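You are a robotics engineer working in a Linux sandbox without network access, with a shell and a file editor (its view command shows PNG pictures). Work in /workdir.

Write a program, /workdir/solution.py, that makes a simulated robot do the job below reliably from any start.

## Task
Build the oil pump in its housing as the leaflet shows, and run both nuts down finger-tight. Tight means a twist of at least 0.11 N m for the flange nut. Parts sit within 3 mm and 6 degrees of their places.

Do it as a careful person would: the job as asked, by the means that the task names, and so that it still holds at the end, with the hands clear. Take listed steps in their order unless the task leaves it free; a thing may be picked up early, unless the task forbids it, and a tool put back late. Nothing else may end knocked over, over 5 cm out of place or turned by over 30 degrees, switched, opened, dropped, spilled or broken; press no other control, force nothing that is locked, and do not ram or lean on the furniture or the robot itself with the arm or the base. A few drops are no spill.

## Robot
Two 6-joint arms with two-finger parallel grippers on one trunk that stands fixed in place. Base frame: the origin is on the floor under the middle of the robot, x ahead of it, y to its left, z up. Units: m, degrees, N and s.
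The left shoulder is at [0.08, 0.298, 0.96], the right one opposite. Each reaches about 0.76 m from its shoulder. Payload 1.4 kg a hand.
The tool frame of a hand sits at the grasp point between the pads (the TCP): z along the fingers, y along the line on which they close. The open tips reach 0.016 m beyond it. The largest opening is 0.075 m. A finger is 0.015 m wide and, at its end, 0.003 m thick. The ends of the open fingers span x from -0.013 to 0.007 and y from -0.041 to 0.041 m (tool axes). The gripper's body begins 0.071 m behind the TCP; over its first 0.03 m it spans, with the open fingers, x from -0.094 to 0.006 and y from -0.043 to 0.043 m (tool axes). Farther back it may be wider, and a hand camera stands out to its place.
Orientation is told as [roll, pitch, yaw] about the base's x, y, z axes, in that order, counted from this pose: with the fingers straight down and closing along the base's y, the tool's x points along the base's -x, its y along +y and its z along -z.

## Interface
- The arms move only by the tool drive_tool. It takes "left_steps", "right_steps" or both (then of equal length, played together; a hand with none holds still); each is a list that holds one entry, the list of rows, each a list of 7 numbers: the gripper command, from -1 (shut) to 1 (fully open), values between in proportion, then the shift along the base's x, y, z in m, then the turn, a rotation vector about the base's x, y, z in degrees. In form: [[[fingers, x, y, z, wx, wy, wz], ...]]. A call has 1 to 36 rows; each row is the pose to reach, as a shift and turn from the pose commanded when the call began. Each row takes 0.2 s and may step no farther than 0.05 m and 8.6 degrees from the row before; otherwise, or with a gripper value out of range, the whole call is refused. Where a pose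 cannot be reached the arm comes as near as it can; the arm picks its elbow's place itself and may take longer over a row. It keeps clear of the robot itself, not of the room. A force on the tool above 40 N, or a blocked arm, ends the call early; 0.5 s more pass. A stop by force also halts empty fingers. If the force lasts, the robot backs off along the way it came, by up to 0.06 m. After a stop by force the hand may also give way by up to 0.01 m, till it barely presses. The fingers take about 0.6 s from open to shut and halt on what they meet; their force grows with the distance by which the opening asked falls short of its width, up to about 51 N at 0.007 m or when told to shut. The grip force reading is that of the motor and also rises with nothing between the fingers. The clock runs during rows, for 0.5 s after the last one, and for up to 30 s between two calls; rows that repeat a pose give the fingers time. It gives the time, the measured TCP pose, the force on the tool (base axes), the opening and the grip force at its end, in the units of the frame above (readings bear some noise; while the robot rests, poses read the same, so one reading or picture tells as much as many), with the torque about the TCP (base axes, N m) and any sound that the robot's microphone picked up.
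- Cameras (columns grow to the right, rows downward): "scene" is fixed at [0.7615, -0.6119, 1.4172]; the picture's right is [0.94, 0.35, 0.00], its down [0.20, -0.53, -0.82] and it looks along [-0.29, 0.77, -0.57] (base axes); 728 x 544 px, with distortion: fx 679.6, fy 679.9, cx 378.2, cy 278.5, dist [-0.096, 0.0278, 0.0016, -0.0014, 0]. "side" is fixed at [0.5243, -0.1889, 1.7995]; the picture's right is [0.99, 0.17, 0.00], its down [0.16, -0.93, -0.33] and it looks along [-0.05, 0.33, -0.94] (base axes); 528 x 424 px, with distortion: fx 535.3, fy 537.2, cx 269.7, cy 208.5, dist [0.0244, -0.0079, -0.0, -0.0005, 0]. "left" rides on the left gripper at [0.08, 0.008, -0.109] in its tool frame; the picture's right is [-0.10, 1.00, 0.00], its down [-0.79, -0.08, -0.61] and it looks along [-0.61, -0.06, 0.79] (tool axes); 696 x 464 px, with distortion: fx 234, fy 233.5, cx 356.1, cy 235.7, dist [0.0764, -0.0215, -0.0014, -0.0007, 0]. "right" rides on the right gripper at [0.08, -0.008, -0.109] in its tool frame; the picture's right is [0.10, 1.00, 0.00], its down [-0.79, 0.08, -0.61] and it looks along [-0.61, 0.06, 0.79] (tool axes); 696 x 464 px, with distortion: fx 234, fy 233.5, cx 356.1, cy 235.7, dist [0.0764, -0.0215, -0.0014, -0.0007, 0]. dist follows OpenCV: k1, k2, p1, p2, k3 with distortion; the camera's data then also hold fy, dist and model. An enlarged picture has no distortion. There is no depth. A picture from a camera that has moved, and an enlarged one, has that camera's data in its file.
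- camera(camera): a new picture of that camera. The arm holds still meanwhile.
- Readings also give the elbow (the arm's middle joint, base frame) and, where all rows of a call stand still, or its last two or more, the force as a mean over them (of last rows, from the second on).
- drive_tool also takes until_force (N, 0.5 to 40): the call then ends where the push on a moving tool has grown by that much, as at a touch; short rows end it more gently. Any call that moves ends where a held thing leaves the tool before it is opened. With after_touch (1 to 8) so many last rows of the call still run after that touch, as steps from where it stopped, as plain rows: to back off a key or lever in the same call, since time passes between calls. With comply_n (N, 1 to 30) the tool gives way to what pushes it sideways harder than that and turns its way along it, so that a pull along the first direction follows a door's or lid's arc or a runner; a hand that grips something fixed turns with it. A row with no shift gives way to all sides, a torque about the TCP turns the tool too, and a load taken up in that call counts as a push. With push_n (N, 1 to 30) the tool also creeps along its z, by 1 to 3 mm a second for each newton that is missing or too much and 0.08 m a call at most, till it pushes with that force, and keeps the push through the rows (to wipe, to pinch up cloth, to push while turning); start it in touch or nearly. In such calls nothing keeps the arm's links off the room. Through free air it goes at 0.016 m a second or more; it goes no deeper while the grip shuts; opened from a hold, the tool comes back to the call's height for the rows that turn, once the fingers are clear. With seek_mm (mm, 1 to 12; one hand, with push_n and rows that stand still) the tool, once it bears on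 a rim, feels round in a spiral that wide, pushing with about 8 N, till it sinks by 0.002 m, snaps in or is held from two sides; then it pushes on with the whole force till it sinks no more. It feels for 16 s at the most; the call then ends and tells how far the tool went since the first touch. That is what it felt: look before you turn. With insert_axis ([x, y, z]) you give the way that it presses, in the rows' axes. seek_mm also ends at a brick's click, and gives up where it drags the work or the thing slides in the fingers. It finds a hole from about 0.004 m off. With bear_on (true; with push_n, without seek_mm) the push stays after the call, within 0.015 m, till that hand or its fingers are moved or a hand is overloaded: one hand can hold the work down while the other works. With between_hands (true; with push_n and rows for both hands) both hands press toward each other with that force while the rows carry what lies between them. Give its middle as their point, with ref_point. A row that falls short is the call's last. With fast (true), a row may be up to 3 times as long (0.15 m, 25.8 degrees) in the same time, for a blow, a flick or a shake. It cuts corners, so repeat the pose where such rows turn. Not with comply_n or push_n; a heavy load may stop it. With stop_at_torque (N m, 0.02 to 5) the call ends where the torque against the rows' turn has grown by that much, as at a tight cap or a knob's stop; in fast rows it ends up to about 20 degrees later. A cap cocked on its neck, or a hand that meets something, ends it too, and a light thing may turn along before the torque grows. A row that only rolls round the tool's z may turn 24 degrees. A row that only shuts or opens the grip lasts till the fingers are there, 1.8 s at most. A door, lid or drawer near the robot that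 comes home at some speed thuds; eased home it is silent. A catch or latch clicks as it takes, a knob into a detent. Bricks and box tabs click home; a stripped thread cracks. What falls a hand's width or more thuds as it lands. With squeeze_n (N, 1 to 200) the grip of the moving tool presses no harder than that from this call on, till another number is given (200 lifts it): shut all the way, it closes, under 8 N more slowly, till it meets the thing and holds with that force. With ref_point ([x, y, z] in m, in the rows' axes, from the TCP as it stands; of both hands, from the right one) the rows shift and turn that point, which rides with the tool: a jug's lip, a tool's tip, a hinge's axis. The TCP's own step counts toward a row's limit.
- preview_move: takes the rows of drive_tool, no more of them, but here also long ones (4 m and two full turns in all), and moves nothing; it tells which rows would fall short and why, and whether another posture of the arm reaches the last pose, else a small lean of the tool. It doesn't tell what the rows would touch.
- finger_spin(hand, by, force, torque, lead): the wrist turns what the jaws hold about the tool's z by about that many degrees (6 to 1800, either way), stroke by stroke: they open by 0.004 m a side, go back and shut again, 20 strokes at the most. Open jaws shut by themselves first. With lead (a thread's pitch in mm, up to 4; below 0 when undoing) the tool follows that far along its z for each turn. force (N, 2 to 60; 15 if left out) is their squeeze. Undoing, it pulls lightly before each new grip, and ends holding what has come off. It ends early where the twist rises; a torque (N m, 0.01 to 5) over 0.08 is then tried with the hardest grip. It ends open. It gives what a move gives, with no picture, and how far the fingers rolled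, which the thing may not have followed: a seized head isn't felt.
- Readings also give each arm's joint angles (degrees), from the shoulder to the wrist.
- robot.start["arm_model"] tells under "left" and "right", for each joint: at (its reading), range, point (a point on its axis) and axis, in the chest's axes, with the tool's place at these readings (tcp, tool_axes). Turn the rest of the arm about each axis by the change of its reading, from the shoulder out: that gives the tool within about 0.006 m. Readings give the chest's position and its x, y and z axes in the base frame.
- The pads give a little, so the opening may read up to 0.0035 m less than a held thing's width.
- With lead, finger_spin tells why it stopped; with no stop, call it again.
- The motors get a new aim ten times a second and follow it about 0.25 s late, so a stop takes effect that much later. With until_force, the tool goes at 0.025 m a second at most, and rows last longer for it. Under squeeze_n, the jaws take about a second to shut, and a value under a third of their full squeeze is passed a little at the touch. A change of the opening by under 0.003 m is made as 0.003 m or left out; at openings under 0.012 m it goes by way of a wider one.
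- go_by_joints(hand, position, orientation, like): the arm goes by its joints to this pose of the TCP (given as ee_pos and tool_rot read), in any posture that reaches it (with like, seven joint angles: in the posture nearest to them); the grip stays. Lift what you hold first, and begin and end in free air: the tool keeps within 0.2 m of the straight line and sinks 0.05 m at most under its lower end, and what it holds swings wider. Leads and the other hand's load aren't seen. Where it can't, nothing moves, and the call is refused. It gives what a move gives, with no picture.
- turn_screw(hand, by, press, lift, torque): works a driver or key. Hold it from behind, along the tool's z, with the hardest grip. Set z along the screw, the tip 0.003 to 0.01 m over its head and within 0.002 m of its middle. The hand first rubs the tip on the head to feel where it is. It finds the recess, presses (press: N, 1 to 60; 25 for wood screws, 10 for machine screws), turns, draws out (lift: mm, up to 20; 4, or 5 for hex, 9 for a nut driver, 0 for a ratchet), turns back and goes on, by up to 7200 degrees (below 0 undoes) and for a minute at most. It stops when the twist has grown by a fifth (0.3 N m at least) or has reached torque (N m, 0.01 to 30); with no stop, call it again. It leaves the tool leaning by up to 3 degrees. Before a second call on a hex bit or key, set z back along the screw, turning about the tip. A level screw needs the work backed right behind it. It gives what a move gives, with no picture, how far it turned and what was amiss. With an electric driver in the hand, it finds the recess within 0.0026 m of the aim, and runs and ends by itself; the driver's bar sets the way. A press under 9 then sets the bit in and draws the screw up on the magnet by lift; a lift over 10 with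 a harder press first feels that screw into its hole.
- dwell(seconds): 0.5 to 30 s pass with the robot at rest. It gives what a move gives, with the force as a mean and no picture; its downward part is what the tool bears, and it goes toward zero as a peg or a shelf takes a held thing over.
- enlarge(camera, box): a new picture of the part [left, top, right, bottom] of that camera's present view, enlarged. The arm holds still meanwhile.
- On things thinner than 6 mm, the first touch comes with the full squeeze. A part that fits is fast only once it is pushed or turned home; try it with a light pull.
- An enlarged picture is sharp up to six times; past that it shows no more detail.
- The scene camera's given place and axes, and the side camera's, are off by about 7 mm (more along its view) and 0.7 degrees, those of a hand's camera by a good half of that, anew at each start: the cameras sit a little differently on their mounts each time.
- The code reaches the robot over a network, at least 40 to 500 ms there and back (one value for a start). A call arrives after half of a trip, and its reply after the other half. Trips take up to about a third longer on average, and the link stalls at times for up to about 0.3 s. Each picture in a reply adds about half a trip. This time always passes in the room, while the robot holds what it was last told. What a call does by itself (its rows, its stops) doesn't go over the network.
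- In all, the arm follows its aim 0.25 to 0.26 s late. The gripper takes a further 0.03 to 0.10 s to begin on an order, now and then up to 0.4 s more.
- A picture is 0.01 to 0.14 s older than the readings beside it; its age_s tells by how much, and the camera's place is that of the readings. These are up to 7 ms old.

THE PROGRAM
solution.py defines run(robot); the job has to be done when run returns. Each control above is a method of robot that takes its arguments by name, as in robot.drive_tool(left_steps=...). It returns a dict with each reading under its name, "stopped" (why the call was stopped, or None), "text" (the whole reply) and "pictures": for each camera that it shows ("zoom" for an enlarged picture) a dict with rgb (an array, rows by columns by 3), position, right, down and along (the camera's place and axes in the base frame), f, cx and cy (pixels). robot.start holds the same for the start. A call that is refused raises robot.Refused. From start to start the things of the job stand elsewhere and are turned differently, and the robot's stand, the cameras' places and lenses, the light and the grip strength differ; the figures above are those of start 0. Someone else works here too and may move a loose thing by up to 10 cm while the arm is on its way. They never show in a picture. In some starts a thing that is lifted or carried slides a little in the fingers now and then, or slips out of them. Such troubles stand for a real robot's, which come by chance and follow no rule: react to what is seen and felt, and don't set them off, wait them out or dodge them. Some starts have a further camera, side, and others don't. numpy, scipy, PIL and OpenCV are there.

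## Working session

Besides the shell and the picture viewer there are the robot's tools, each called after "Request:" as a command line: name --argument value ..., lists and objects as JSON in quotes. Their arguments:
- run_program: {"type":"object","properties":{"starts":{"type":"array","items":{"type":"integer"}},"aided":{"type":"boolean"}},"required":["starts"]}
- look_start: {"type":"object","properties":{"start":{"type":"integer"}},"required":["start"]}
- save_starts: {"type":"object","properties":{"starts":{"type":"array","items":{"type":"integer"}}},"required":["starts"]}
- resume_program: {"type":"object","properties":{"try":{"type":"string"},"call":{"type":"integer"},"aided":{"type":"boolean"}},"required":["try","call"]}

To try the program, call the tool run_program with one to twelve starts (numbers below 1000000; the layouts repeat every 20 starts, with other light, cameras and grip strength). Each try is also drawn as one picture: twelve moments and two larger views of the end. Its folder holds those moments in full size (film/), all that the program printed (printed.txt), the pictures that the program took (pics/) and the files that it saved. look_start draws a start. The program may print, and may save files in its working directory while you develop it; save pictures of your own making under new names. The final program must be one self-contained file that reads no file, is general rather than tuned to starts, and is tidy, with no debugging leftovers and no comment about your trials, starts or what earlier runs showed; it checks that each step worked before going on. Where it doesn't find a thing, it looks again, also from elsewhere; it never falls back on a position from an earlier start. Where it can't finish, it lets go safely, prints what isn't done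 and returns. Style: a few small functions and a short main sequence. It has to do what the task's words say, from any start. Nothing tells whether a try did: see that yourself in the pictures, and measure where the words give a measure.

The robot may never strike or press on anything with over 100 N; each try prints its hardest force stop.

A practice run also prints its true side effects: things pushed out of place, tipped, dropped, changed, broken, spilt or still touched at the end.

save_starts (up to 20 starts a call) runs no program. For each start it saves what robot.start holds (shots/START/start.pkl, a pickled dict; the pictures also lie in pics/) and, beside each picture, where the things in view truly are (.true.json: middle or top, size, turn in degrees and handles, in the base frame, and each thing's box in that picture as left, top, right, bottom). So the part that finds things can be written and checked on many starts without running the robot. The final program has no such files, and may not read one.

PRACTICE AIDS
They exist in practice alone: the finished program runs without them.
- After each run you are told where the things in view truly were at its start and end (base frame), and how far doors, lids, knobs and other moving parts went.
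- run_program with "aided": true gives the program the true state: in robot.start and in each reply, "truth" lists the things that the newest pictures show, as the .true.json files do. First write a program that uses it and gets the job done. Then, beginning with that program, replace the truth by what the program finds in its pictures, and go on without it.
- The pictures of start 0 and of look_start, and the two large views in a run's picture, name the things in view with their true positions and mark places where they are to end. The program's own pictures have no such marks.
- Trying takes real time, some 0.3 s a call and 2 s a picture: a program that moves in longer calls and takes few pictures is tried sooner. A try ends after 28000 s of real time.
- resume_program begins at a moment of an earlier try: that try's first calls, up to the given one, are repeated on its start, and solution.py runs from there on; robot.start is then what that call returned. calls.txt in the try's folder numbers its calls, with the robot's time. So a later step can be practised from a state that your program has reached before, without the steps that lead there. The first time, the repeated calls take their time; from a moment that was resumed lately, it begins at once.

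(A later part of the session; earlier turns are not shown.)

```bash
cd /workdir; ls; ls dev runs | head -100; cat dev/mode.json; wc -l src/*
```

```text
dev
pics
runs
shots
solution.py
src
start0
view
dev:
__pycache__
aims.py
aims17.py
ba.py
ba2.py
ba3.py
ba4.py
ba5.py
bear.py
bear2.py
bear3.py
bear4.py
bear5.py
bearS.py
build.py
c1.py
cal
cal.py
cal2.py
cal3.py
catch.py
chk.py
collect.py
core.py
core15.py
core17.py
core18.py
core19.py
core20.py
core21.py
core22.py
core23.py
core24.py
core25.py
core26.py
core27.py
coreA.py
downstat.py
ed.py
exp.py
exp_nut.py
final28.py
fr.py
fr2.py
harness.py
jig_ba.pkl
jig_ba2.pkl
k0.py
ke.py
ke2.py
kin.py
kin_obs.pkl
lg
lying.py
m0.py
mode.json
mode.off
mounts.py
nutstat
ortho.py
refits.py
reg.pkl
replay.py
s1.py
sheet.py
smoke.py
src26
t1.py
t10.py
t11.py
t2.py
t3.py
t4.py
t5.py
t6.py
t7.py
t8.py
t9.py
util.py
v0.py
v1.py
v2.py

runs:
002_start0
004_start0
005_start11
005_start27
005_start7
006_start9
007_start17
007_start7
008_start11
008_start17
008_start27
008_start7
009_start11
009_start17
010_start16
{"noside":1}
  258 src/a_geometry.py
  107 src/b_parts.py
  185 src/c_vision.py
  334 src/d_arm.py
  111 src/e_bench.py
   96 src/f_motion.py
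  145 src/g_survey.py
  127 src/h_plan.py
  195 src/i_handle.py
  103 src/j_nuts.py
   44 src/k_main.py
 1705 total
```

```bash
cd /workdir; cat src/a_geometry.py src/b_parts.py src/c_vision.py
```

```text
"""Builds the oil pump: outer rotor, inner rotor, plunger, spring, cover, then both nuts.

Everything is measured against the pump's jig by fitting edge models to pictures. The same
sightings calibrate the soft arms, which are then nudged through their friction to each place.
Lengths are in metres and angles in radians; only the shape tables are in millimetres.
"""
import itertools
from dataclasses import dataclass

import cv2
import numpy as np
from scipy import ndimage
from scipy.spatial import ConvexHull, cKDTree
from scipy.spatial.transform import Rotation

MM, DEG = 0.001, np.pi / 180
X, Y, Z = 0, 1, 2
SAME = np.eye(4)
inv, norm = np.linalg.inv, np.linalg.norm


class Trouble(Exception):
    """A step did not work out."""


# ---------------------------------------------------------------- geometry

def shift(x=0.0, y=0.0, z=0.0):
    pose = np.eye(4)
    pose[:3, 3] = x, y, z
    return pose


def turn(axis, angle):
    """Rotation about a coordinate axis as a pose; an array of angles gives an array of poses."""
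    pose = np.tile(SAME, np.shape(angle) + (1, 1))
    i, j = (axis + 1) % 3, (axis + 2) % 3
    pose[..., i, i] = pose[..., j, j] = np.cos(angle)
    pose[..., j, i], pose[..., i, j] = np.sin(angle), -np.sin(angle)
    return pose


def raised(pose, height):
    return shift(z=height) @ pose


def twist(step):
    """The pose for a shift and a rotation vector."""
    pose = shift(*step[:3])
    pose[:3, :3] = Rotation.from_rotvec(step[3:]).as_matrix()
    return pose


def untwist(pose):
    return np.r_[pose[:3, 3], Rotation.from_matrix(pose[:3, :3]).as_rotvec()]


def gap(start, end):
    """Shift and rotation vector from one pose to another, in base axes."""
    return np.r_[end[:3, 3] - start[:3, 3], untwist(end @ inv(start))[3:]]


def adjoint(pose):
    """Carries small twists from the pose's own frame into its parent's."""
    axes = pose[:3, :3]
    return np.block([[axes, np.cross(pose[:3, 3], axes.T).T], [np.zeros((3, 3)), axes]])


def spread(across, up, tilt, yaw):
    """Covariance of a pose, from standard deviations in millimetres and degrees."""
    return np.diag(np.square([across * MM, across * MM, up * MM, tilt * DEG, tilt * DEG, yaw * DEG]))


def moved(pose, points):
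    return points @ np.swapaxes(pose[..., :3, :3], -1, -2) + pose[..., None, :3, 3]


def box(xs, ys, zs):
    return np.array(list(itertools.product(xs, ys, zs)), float)


def unit(vectors):
    return vectors / (norm(vectors, axis=-1, keepdims=True) + 1e-12)


def wrapped(angle, period=2 * np.pi):
    return (angle + period / 2) % period - period / 2


def heading(vector):
    return np.arctan2(vector[1], vector[0])


# ---------------------------------------------------------------- shapes (millimetres)

def ring(radius, x=0.0, y=0.0, corners=60, phase=0.0):
    angles = np.arange(corners) * 2 * np.pi / corners + phase * DEG
    return np.c_[x + radius * np.cos(angles), y + radius * np.sin(angles)]


def rectangle(half_x, half_y):
    return np.array([[1.0, -1], [1, 1], [-1, 1], [-1, -1]]) * [half_x, half_y]


def belt(*circles):
    """The outline of a belt laid anticlockwise round circles given as (radius, x, y)."""
    circles = np.array(circles, float)
    steps = np.roll(circles, -1, 0) - circles
    leave = heading(steps.T[1:]) - np.arccos(-steps[:, 0] / norm(steps[:, 1:], axis=1))
    arcs = [a + np.linspace(0, (b - a) % (2 * np.pi), 14) for a, b in zip(np.roll(leave, 1), leave)]
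    return np.vstack([c[1:] + c[0] * np.c_[np.cos(arc), np.sin(arc)] for c, arc in zip(circles, arcs)])


def carved(centres, radius, limit):
    """What is left of a disc of radius `limit` when circles are cut out of its rim."""
    rays = ring(1, corners=240)
    along = rays @ centres.T
    chord = along ** 2 - (centres ** 2).sum(1) + radius ** 2
    hits = np.where((chord > 0) & (along > 0), along - np.sqrt(abs(chord)), limit)
    return rays * np.minimum(hits.min(1), limit)[:, None]


def walk(outline, count):
    """Evenly spaced points on an outline, with their tangents."""
    steps = np.roll(outline, -1, 0) - outline
    marks = np.r_[0, np.cumsum(norm(steps, axis=1))]
    at = (np.arange(count) + 0.5) * marks[-1] / count
    i = np.searchsorted(marks, at) - 1
    return outline[i] + unit(steps)[i] * (at - marks[i])[:, None], unit(steps)[i]


def layers(outline, *heights):
    return np.vstack([np.c_[outline, np.full(len(outline), z)] for z in heights])


def perimeter(outline):
    return norm(np.roll(outline, -1, 0) - outline, axis=1).sum()


class Body:
    """A solid of upright prisms (outline, bottom, top, flags, samples round the outline).

    Flags: t, b and s if its top rim, bottom rim and sides show as edges; h for a hole;
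    m for a mere marking. Of a rounded body only the silhouette shows.
    """
    CELL = 0.5

    def __init__(self, *prisms, rounded=False):
        self.prisms, self.rounded = prisms, rounded
        rims, skin = [], []
        for outline, bottom, top, flags, count in prisms:
            points, tangents = walk(outline, count)
            for flag, z, facing in ('t', top, 1), ('b', bottom, -1):
                if flag in flags:
                    facing *= not set('hm') & set(flags)
                    rims.append(np.c_[layers(points, z) * MM, layers(tangents, 0), np.full(count, facing)])
            if 'm' not in flags:
                heights = np.linspace(bottom, top, int((top - bottom) / 4) + 2)
                skin.append(layers(walk(outline, int(perimeter(outline) / 3))[0], *heights))
        self.rims, self.skin = np.vstack(rims), np.vstack(skin) * MM
        self.low, self.high = self.skin.min(0) / MM - 2, self.skin.max(0) / MM + 2
        self.middle = self.skin.mean(0)
        self.radius = norm(self.skin - self.middle, axis=1).max()
        self.solid = np.zeros(((self.high - self.low) / self.CELL).astype(int)[::-1] + 2, bool)
        for outline, bottom, top, flags, _ in prisms:
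            mask = np.zeros(self.solid.shape[1:], np.uint8)
            cv2.fillPoly(mask, [np.round((outline - self.low[:2]) / self.CELL * 16).astype(np.int32)], 1, shift=4)
            a, b = (round((z - self.low[Z]) / self.CELL) for z in (bottom, top))
            if 'h' in flags:
                self.solid[a:b + 1] &= mask == 0
            elif 'm' not in flags:
                self.solid[a:b] |= cv2.erode(mask, np.ones((3, 3))) > 0

    def edges(self, eye):
        """Points and tangents on the rims that face the eye and on the sides' silhouettes."""
        points, tangents, facing = self.rims[:, :3], self.rims[:, 3:6], self.rims[:, 6]
        sight = eye - points
        end, side = sight[:, Z] * facing > 0, np.cross(sight, tangents)[:, Z] > 0
        shown = (facing == 0) | (end ^ side if self.rounded else end | side)
        points, tangents = [points[shown]], [tangents[shown]]
        for outline, bottom, top, flags, count in self.prisms:
            if 's' in flags:
                steps, sight = np.roll(outline, -1, 0) - outline, eye[:2] / MM - outline
                front = sight[:, X] * steps[:, Y] > sight[:, Y] * steps[:, X]
                count = max(2, int((top - bottom) * count / perimeter(outline)))
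                heights = bottom + (top - bottom) * (np.arange(count) + 0.5) / count
                points.append(layers(outline[front != np.roll(front, 1)], *heights) * MM)
                tangents.append(np.tile([0, 0, 1.0], (len(points[-1]), 1)))
        return np.vstack(points), np.vstack(tangents)

    def hides(self, points, eye):
        points, eye = points / MM, eye / MM
        rays = unit(eye - points) + 1e-9
        a, b = (self.low - points) / rays, (self.high - points) / rays
        enter = np.maximum(np.minimum(a, b).max(1), 1.0)
        leave = np.minimum(np.maximum(a, b).min(1), norm(eye - points, axis=1))
        hit = leave > enter
        along = enter[hit, None] + (leave - enter)[hit, None] * np.linspace(0, 1, 50) ** 1.3
        cell = ((points[hit, None] + along[..., None] * rays[hit, None] - self.low) / self.CELL + 0.5).astype(int)
        hit[hit] = self.solid[cell[..., Z], cell[..., Y], cell[..., X]].any(1)
        return hit

    def heights(self, points):
        """How high the solid stands under each point; 0 beside it."""
        levels = np.arange(1, len(self.solid) + 1, dtype=np.float32) * self.CELL + self.low[Z]
        cells = (points[..., :2] / MM - self.low[:2]) / self.CELL
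        return ndimage.map_coordinates((self.solid.T * levels).max(-1), np.moveaxis(cells, -1, 0), order=0) * MM


class Block:
    """A convex solid, given by its corners."""

    def __init__(self, corners):
        self.faces = ConvexHull(np.array(corners) * MM).equations

    def hides(self, points, eye):
        outside = points @ self.faces[:, :3].T + self.faces[:, 3]
        rate = (eye - points) @ self.faces[:, :3].T + 1e-12
        crossing = -outside / rate
        return np.where(rate < 0, crossing, 0).max(1) < np.where(rate > 0, crossing, 1).min(1)


class Wire:
    """Bare straight edges, given as (from, to, samples)."""

    def __init__(self, *lines):
        self.points = np.vstack([np.linspace(a, b, 2 * n + 1)[1::2] for a, b, n in lines]) * MM
        self.tangents = np.vstack([np.tile(unit(np.subtract(b, a)), (n, 1)) for a, b, n in lines])

    def edges(self, eye):
        return self.points, self.tangents

    def hides(self, points, eye):
        return np.zeros(len(points), bool)


class Screen:
    """A body that only blocks the view."""

    def __init__(self, body):
        self.hides = body.hides

    def edges(self, eye):
        return np.zeros((2, 0, 3))


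def placed(pose, things):
    """Things are lists of (shape, pose); this moves them all."""
    return [(shape, pose @ at) for shape, at in things]


def in_sight(points, eye, blockers):
    shown = np.ones(points.shape[:-1], bool)
    for shape, pose in blockers:
        shown[shown] = ~shape.hides(moved(inv(pose), points[shown]), moved(inv(pose), eye[None])[0])
    return shown


# ---------------------------------------------------------------- the pump

BENCH_HEIGHT = 0.74
LEAFLET, NEIGHBOUR = 0.195, (0.34, -0.105)  # where the leaflet and the next workplace begin, in the jig's frame
PLATE, DECK, FLOOR, STUD_TOP = 8.0, 44.5, 24.5, 65.5
STUDS, BORE, SHAFT = ((47, 17), (-47, -17)), (-40, 20), (3.5, 0)
CASING = belt((35, 0, 0), (12, *STUDS[0]), (35, 0, 0), (14, *BORE), (12, *STUDS[1]))
ROLLING = ring(21, corners=720) + ring(3.5, corners=720)[np.arange(720) * 5 % 720]

JIG = Body(
    (rectangle(84.75, 57.45), 0, PLATE, 't', 110), (CASING, PLATE, DECK, 'ts', 130),
    (rectangle(10, 10) + (8, -39), 14, 34, '', 4),
    (ring(26.25), FLOOR, DECK - 1.28, 'htb', 50), (ring(27.35), DECK - 1, DECK, 'ht', 60),
    (ring(7.2, *BORE), 10, DECK - 1.28, 'ht', 20), (ring(8.28, *BORE), DECK - 1, DECK, 'ht', 24),
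    (ring(6.15, *SHAFT), 15, FLOOR - 0.6, 'ht', 16), (ring(6.7, *SHAFT), FLOOR - 1, FLOOR, 'ht', 16),
    *[(ring(3.9, *at), DECK, STUD_TOP - 1, 's', 14) for at in STUDS],
    *[(ring(3.0, *at), 0, STUD_TOP, 'mt', 12) for at in STUDS],
    *[(ring(7.92, *at), PLATE, 9.5, 't', 16) for at in rectangle(75, 48)],
    *[(ring(5.8, *at, 6, 30), PLATE, 14, '', 12) for at in rectangle(75, 48)])
HOLDER = Body((rectangle(26, 26), 0, 16, 'tbs', 80), (ring(6.5), 5, 16, 'ht', 20))
OUTER_ROTOR = Body(
    (ring(26), 0.8, 19.3, 'tbs', 70), (ring(25.5), 19.3, 19.8, 't', 70),
    (carved(ring(21.15, corners=5, phase=36), 8.2, 20.4), 0, 19.8, 'htb', 110))
INNER_ROTOR = Body(
    (carved(ROLLING, 8.4, 20), 7.8, 27.6, 'tbs', 80), (ring(6), 27.6, 57.4, 'ts', 24),
    (ring(5.45, corners=6), 57.4, 67.8, 'ts', 24), (ring(6), 1.6, 7.8, 'bs', 24))
PLUNGER = Body(
    (ring(6.95), 0.8, 7.5, 'tbs', 40), (ring(6.95), 12.5, 19.25, 'tbs', 40), (ring(6.2), 0, 20.1, 't', 80))
SPRING = Body((ring(6.25), 0.2, 21.8, 'tbs', 48), rounded=True)
COVER = Body(
    (CASING, 0, 7.05, 'tbs', 130), (ring(10.5, *BORE), 7.05, 11.6, 'tbs', 24),
    (ring(12.95, *SHAFT), 7.05, 23.5, 'tbs', 36), (ring(12.45, *SHAFT), 7.05, 24, 't', 36),
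    (ring(6.6, *SHAFT), 0, 24, 'ht', 24), *[(ring(4.67, *at), 0, 7.05, 'ht', 18) for at in STUDS])
NUT = Body(
    (ring(8.6), 0, 0.87, 'tb', 40), (ring(7.53, corners=6, phase=30), 2.5, 11, 'ts', 48),
    (ring(3.8), 0, 11, 'ht', 24))


@dataclass(eq=False)
class Part:
    """A loose thing. Sizes are in millimetres; heights are those of its underside above the bench."""
    name: str
    body: Body
    colour: str
    period: int  # degrees after which it looks the same again; 0 if round
    seat: tuple = (0, 0, 0)  # where it belongs on the jig
    gates: tuple = ()  # heights at which it enters something
    release: float = 0  # height to which it is led
    width: float = 0  # between the pads
    tips: float = 0  # of the fingertips above its underside
    axis: tuple = (0, 0)  # of what the pads take hold of
    pose: np.ndarray = None
    seated: bool = False
    tried: tuple = ()  # tool poses of earlier goes at it

    @property
    def things(self):
        return [(self.body, SAME)]

    @property
    def keyed(self):
        """Whether it matters how the part is turned in its seat."""
        return self.period > 60

    @property
    def lies(self):
        return self.pose[Z, Z] < 0.5

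    @property
    def equivalents(self):
        """Its pose and, as the round parts are alike at both ends, that of a lying one end for end."""
        flip = shift(z=2 * self.body.middle[Z]) @ turn(X, np.pi)
        return [self.pose, self.pose @ flip] if self.lies and not self.period else [self.pose]

    def lost(self, why):
        """Forgets where the part is, so that it is looked for afresh, and gives the trouble to raise."""
        self.pose = None
        return Trouble(f'the {self.name} {why}')

    def around(self, margin):
        """The corners of a box round the part."""
        return moved(self.pose, box(*np.c_[self.body.low * MM - margin, self.body.high * MM + margin]))

    def covers(self, spot):
        return norm((moved(self.pose, self.body.skin) - spot)[:, :2], axis=1).min() < 0.22 * self.body.radius + 5 * MM

    def rests(self, spot):
        """The poses in which it may stand or lie at a spot."""
        poses = list(turn(Z, np.arange(0, self.period or 1, 12) * DEG))
        if self.body.high[Z] > 2 * self.body.high[X]:
            lying = turn(Y, 90 * DEG) @ turn(Z, 45 * DEG)
            lying = raised(lying, -moved(lying, self.body.skin)[:, Z].min())
            poses += list(turn(Z, np.arange(0, 360 if self.period else 180, 12) * DEG) @ lying)
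        return [shift(*spot - [*pose[:2, :3] @ self.body.middle, 0]) @ pose for pose in poses]


def pump_parts():
    """The parts in the leaflet's order; a nut's seat is the start of its thread."""
    return [Part('outer rotor', OUTER_ROTOR, 'grey', 72, (0, 0, FLOOR), (DECK,), 37.5, 52, 9),
            Part('inner rotor', INNER_ROTOR, 'grey', 90, (*SHAFT, 16.7), (36.5,), 18.5, 12, 38),
            Part('plunger', PLUNGER, 'yellow', 0, (*BORE, 10), (DECK,), 37.5, 13.9, 9.5),
            Part('spring', SPRING, 'blue', 0, (*BORE, 30), (DECK,), 36.5, 13, 10.5),
            Part('cover', COVER, 'grey', 360, (0, 0, DECK), (84.5, STUD_TOP), 46, 25.9, 12.5, SHAFT),
            Part('first nut', NUT, 'yellow', 60, (*STUDS[0], 58.7), (STUD_TOP,), 56, 13, 3.2),
            Part('second nut', NUT, 'yellow', 60, (*STUDS[1], 58.7), (STUD_TOP,), 56, 13, 3.2)]


# ---------------------------------------------------------------- pictures

# Log ratios of red and of blue to green, counted from those of the bench.
COLOURS = dict(bench=(0, 0), navy=(0.04, 0.29), blue=(-0.22, 0.48),
               grey=(0.15, 0.09), wood=(0.37, -0.25), yellow=(0.22, -0.4))
DARK = -0.35  # steel that mirrors the bench has its tint, but is at least this much darker


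class View:
    """A picture with its lens, the best known pose of its camera and the hands that were in the way."""

    def __init__(self, picture):
        self.rgb = picture['rgb']
        self.size = np.array(self.rgb.shape[1::-1])
        self.focal = np.array([picture['f'], picture.get('fy', picture['f'])])
        self.centre = np.array([picture['cx'], picture['cy']])
        self.dist = picture.get('dist')
        u, _, v = np.linalg.svd(np.array([picture['right'], picture['down'], picture['along']]).T)
        self.pose = shift(*picture['position'])
        self.pose[:3, :3] = u @ v
        self.hands, self.cache = [], {}

    def lens(self, points):
        """Pixels of points given in the camera's frame."""
        depth = np.maximum(points[..., Z], MM)
        x, y = points[..., X] / depth, points[..., Y] / depth
        if self.dist is not None:
            k1, k2, p1, p2, _ = self.dist
            r2 = np.minimum(x * x + y * y, 3.3)
            gain = 1 + k1 * r2 + k2 * r2 * r2 + 2 * (p1 * np.clip(y, -2, 2) + p2 * np.clip(x, -2, 2))
            x, y = x * gain + p2 * r2, y * gain + p1 * r2
        return np.stack([x, y], -1) * self.focal + self.centre

    def project(self, points):
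        return self.lens(moved(inv(self.pose), points))

    def frames(self, pixels):
        return ((pixels > 3) & (pixels < self.size - 4)).all(-1)

    def tints(self, points):
        """Red to green, blue to green and green at some points, as logarithms, and which points are in the picture."""
        pixels = self.project(points)
        column, row = np.clip(pixels + 0.5, 0, self.size - 1).astype(int).T
        r, g, b = np.log(cv2.GaussianBlur(self.rgb, (0, 0), 0.7)[row, column] + 8.0).T
        return np.stack([r - g, b - g, g], -1), self.frames(pixels)

    def colours(self, points, blockers):
        """The colour's name at each point that is in sight; the greenest part of the bench sets the white balance."""
        ground, framed = self.tints(box(np.arange(0.25, 0.7, 0.01), np.arange(-0.4, 0.5, 0.01), [BENCH_HEIGHT]))
        greenest = np.argsort(ground[:, :2].sum(1) + 9 * ~framed)[:framed.sum() // 2 + 1]
        tints, framed = self.tints(points)
        tints -= np.median(ground[greenest], axis=0)
        names = np.array(list(COLOURS))[norm(tints[..., None, :2] - list(COLOURS.values()), axis=-1).argmin(-1)]
        names[(names == 'bench') & (tints[..., 2] < DARK)] = 'grey'
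        return np.where(framed & in_sight(points, self.pose[:3, 3], [*self.hands, *blockers]), names, '')

    def pixels_per_metre(self, pose):
        return self.focal[0] / max((inv(self.pose) @ pose)[Z, 3], 0.03)

    def leverage(self, pose):
        """The weight of shifts at a pose: the squared angle by which they show."""
        ray = pose[:3, 3] - self.pose[:3, 3]
        return (np.eye(3) - np.outer(unit(ray), unit(ray))) / (ray @ ray)

    def outline(self, things, blockers):
        """The visible edge points of things, with their pixels and their normals in the picture."""
        points, ahead = [], []
        for shape, pose in things:
            at, tangents = shape.edges((inv(pose) @ self.pose)[:3, 3])
            points.append(moved(pose, at))
            ahead.append(moved(pose, at + tangents * 0.1 * MM))
        points, ahead = np.vstack(points), np.vstack(ahead)
        shown = self.frames(self.project(points))
        shown &= in_sight(points, self.pose[:3, 3], [*self.hands, *things, *blockers])
        pixels = self.project(points[shown])
        return points[shown], pixels, unit(self.project(ahead[shown]) - pixels)[:, ::-1] * [1, -1]

    def edges_across(self, pixels, normals, reach):
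        """Offsets and weights of the picture's edges along each normal."""
        blur = 0.8 if reach < 8 else 1.3
        if blur not in self.cache:
            self.cache[blur] = cv2.GaussianBlur(self.rgb.astype(np.float32), (0, 0), blur)
        steps, profile = np.arange(-reach - 2, reach + 3), 0
        for aside in -1.5, 0, 1.5:
            at = (pixels + aside * normals[:, ::-1] * [1, -1])[:, None] + steps[:, None] * normals[:, None]
            profile += cv2.remap(self.cache[blur], at.astype(np.float32), None, cv2.INTER_LINEAR,
                                 borderMode=cv2.BORDER_REPLICATE) / 3
        slope = norm(profile[:, 2:] - profile[:, :-2], axis=-1)
        a, b, c = slope[:, :-2], slope[:, 1:-1], slope[:, 2:]
        peak = (b > a) & (b >= c) & (b > 5)
        offsets = steps[2:-2] + np.where(peak, 0.5 * (a - c) / np.minimum(a - 2 * b + c, -1e-6), 0)
        return offsets, peak * b * b / (b * b + 15 ** 2)

    def edge_maps(self, scale):
        """Edge strength in eight directions, in a picture shrunk by `scale`."""
        if scale not in self.cache:
            small = cv2.resize(self.rgb, None, fx=1 / scale, fy=1 / scale, interpolation=cv2.INTER_AREA)
            small = cv2.GaussianBlur(small.astype(np.float32), (0, 0), 0.8)
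            dx, dy = cv2.Sobel(small, -1, 1, 0) / 8, cv2.Sobel(small, -1, 0, 1) / 8
            xx, yy, xy = (dx * dx).sum(-1), (dy * dy).sum(-1), (dx * dy).sum(-1)
            self.cache[scale] = np.array([
                cv2.GaussianBlur(((xx - yy) * c + 2 * xy * s) / (xx + yy + 60), (0, 0), 0.8)
                for c, s in ring(1, corners=8)], np.float32)
        return self.cache[scale]

    def slide(self, things, blockers, reach):
        """Slides the outline over the picture: (score, shift square to the view) of its best place."""
        _, pixels, normals = self.outline(things, blockers)
        if len(pixels) < 12:
            return 0.0, np.zeros(3)
        density = self.pixels_per_metre(things[0][1])
        scale = int(np.clip(np.ptp(pixels, axis=0).max() / 50, 1, 6))
        half = int(min(reach * density, 300) / scale) + 1
        maps = np.pad(self.edge_maps(scale), ((0, 0), (half, half + 2), (half, half + 2)))
        cells = np.round((pixels + 0.5) / scale - 0.5).astype(int)
        ways = np.round(heading(normals.T) * 8 / np.pi).astype(int) % 8
        score = sum(maps[w, y:y + 2 * half + 1, x:x + 2 * half + 1] for (x, y), w in zip(cells, ways))
        peak = np.array(np.unravel_index(score.argmax(), score.shape)[::-1]) - half
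        return score.max() / (len(pixels) + 10), self.pose[:3, :2] @ peak * scale / density


@dataclass
class Fit:
    pose: np.ndarray
    cov: np.ndarray
    shares: list

    @property
    def quality(self):
        """The share of the model's visible edges that the pictures confirm."""
        return float(np.mean(self.shares)) if self.shares else 0.0


def best(fits):
    return max(fits, key=lambda fit: fit.quality)


def fit_edges(views, things, pose, cov, blockers=(), reaches=(14, 8, 5, 3, 3), prior=None):
    """Refines the pose of things until their edges lie on those in the views.

    `cov` tells how far it may be from the prior pose, in base axes about its own origin.
    """
    prior, stiffness = pose if prior is None else prior, inv(cov)
    for reach in reaches:
        found = []
        for view in views:
            points, pixels, normals = view.outline(placed(pose, things), blockers)
            if len(points) >= 12:
                found.append((view, moved(inv(pose), points), pixels, normals,
                              *view.edges_across(pixels, normals, reach)))
        for width in reach * np.array([0.6, 0.4, 0.25]):
            seen, pull, shares = np.eye(6), stiffness @ gap(pose, prior), []
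            for view, points, pixels, normals, offsets, weights in found:
                points = moved(pose, points)
                now = view.project(points)
                rate = ((view.project(points + 1e-5 * np.eye(3)[:, None]) - now) * normals).sum(-1).T / 1e-5
                rate = np.c_[rate, np.cross(points - pose[:3, 3], rate)]
                miss = offsets - ((now - pixels) * normals).sum(1)[:, None]
                weight = weights / (1 + (miss / width) ** 2) ** 2
                likeliest = np.arange(len(points)), weight.argmax(1)
                miss, weight = miss[likeliest], weight[likeliest]
                seen += (rate.T * weight) @ rate / (2 * width) ** 2
                pull += rate.T @ (weight * miss) / (2 * width) ** 2
                close = np.clip(0.2 * MM * view.pixels_per_metre(pose), 1.0, 2.0)
                shares.append(np.mean(((abs(offsets - ((now - pixels) * normals).sum(1)[:, None]) < close)
                                       & (weights > 0)).any(1)))
            step = np.linalg.solve(seen + stiffness, pull)
            pose = shift(*pose[:3, 3]) @ twist(step) @ shift(*-pose[:3, 3]) @ pose
    return Fit(pose, inv(seen), shares)


def locate(views, things, pose, cov, blockers, reach):
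    """Like fit_edges, for things whose outline may show as far as `reach` from where it is expected."""
    stiffness, pull = inv(cov[:3, :3]) * (0.04 * DEG) ** 2, np.zeros(3)
    for view in views:
        score, offset = view.slide(placed(pose, things), blockers, reach)
        stiffness += score * view.leverage(pose)
        pull += score * view.leverage(pose) @ offset
    slid, near, far = shift(*np.linalg.solve(stiffness, pull)) @ pose, (6, 4, 3), (20, 12, 7, 4, 3)
    fits = [fit_edges(views, things, start, cov, blockers, reaches, pose)
            for start, reaches in ((pose, near), (pose, far), (slid, far))]
    surprise = [gap(pose, fit.pose) @ inv(cov) @ gap(pose, fit.pose) for fit in fits]
    return fits[np.argmax([fit.quality for fit in fits] - 0.015 * np.minimum(surprise, 10))]
```

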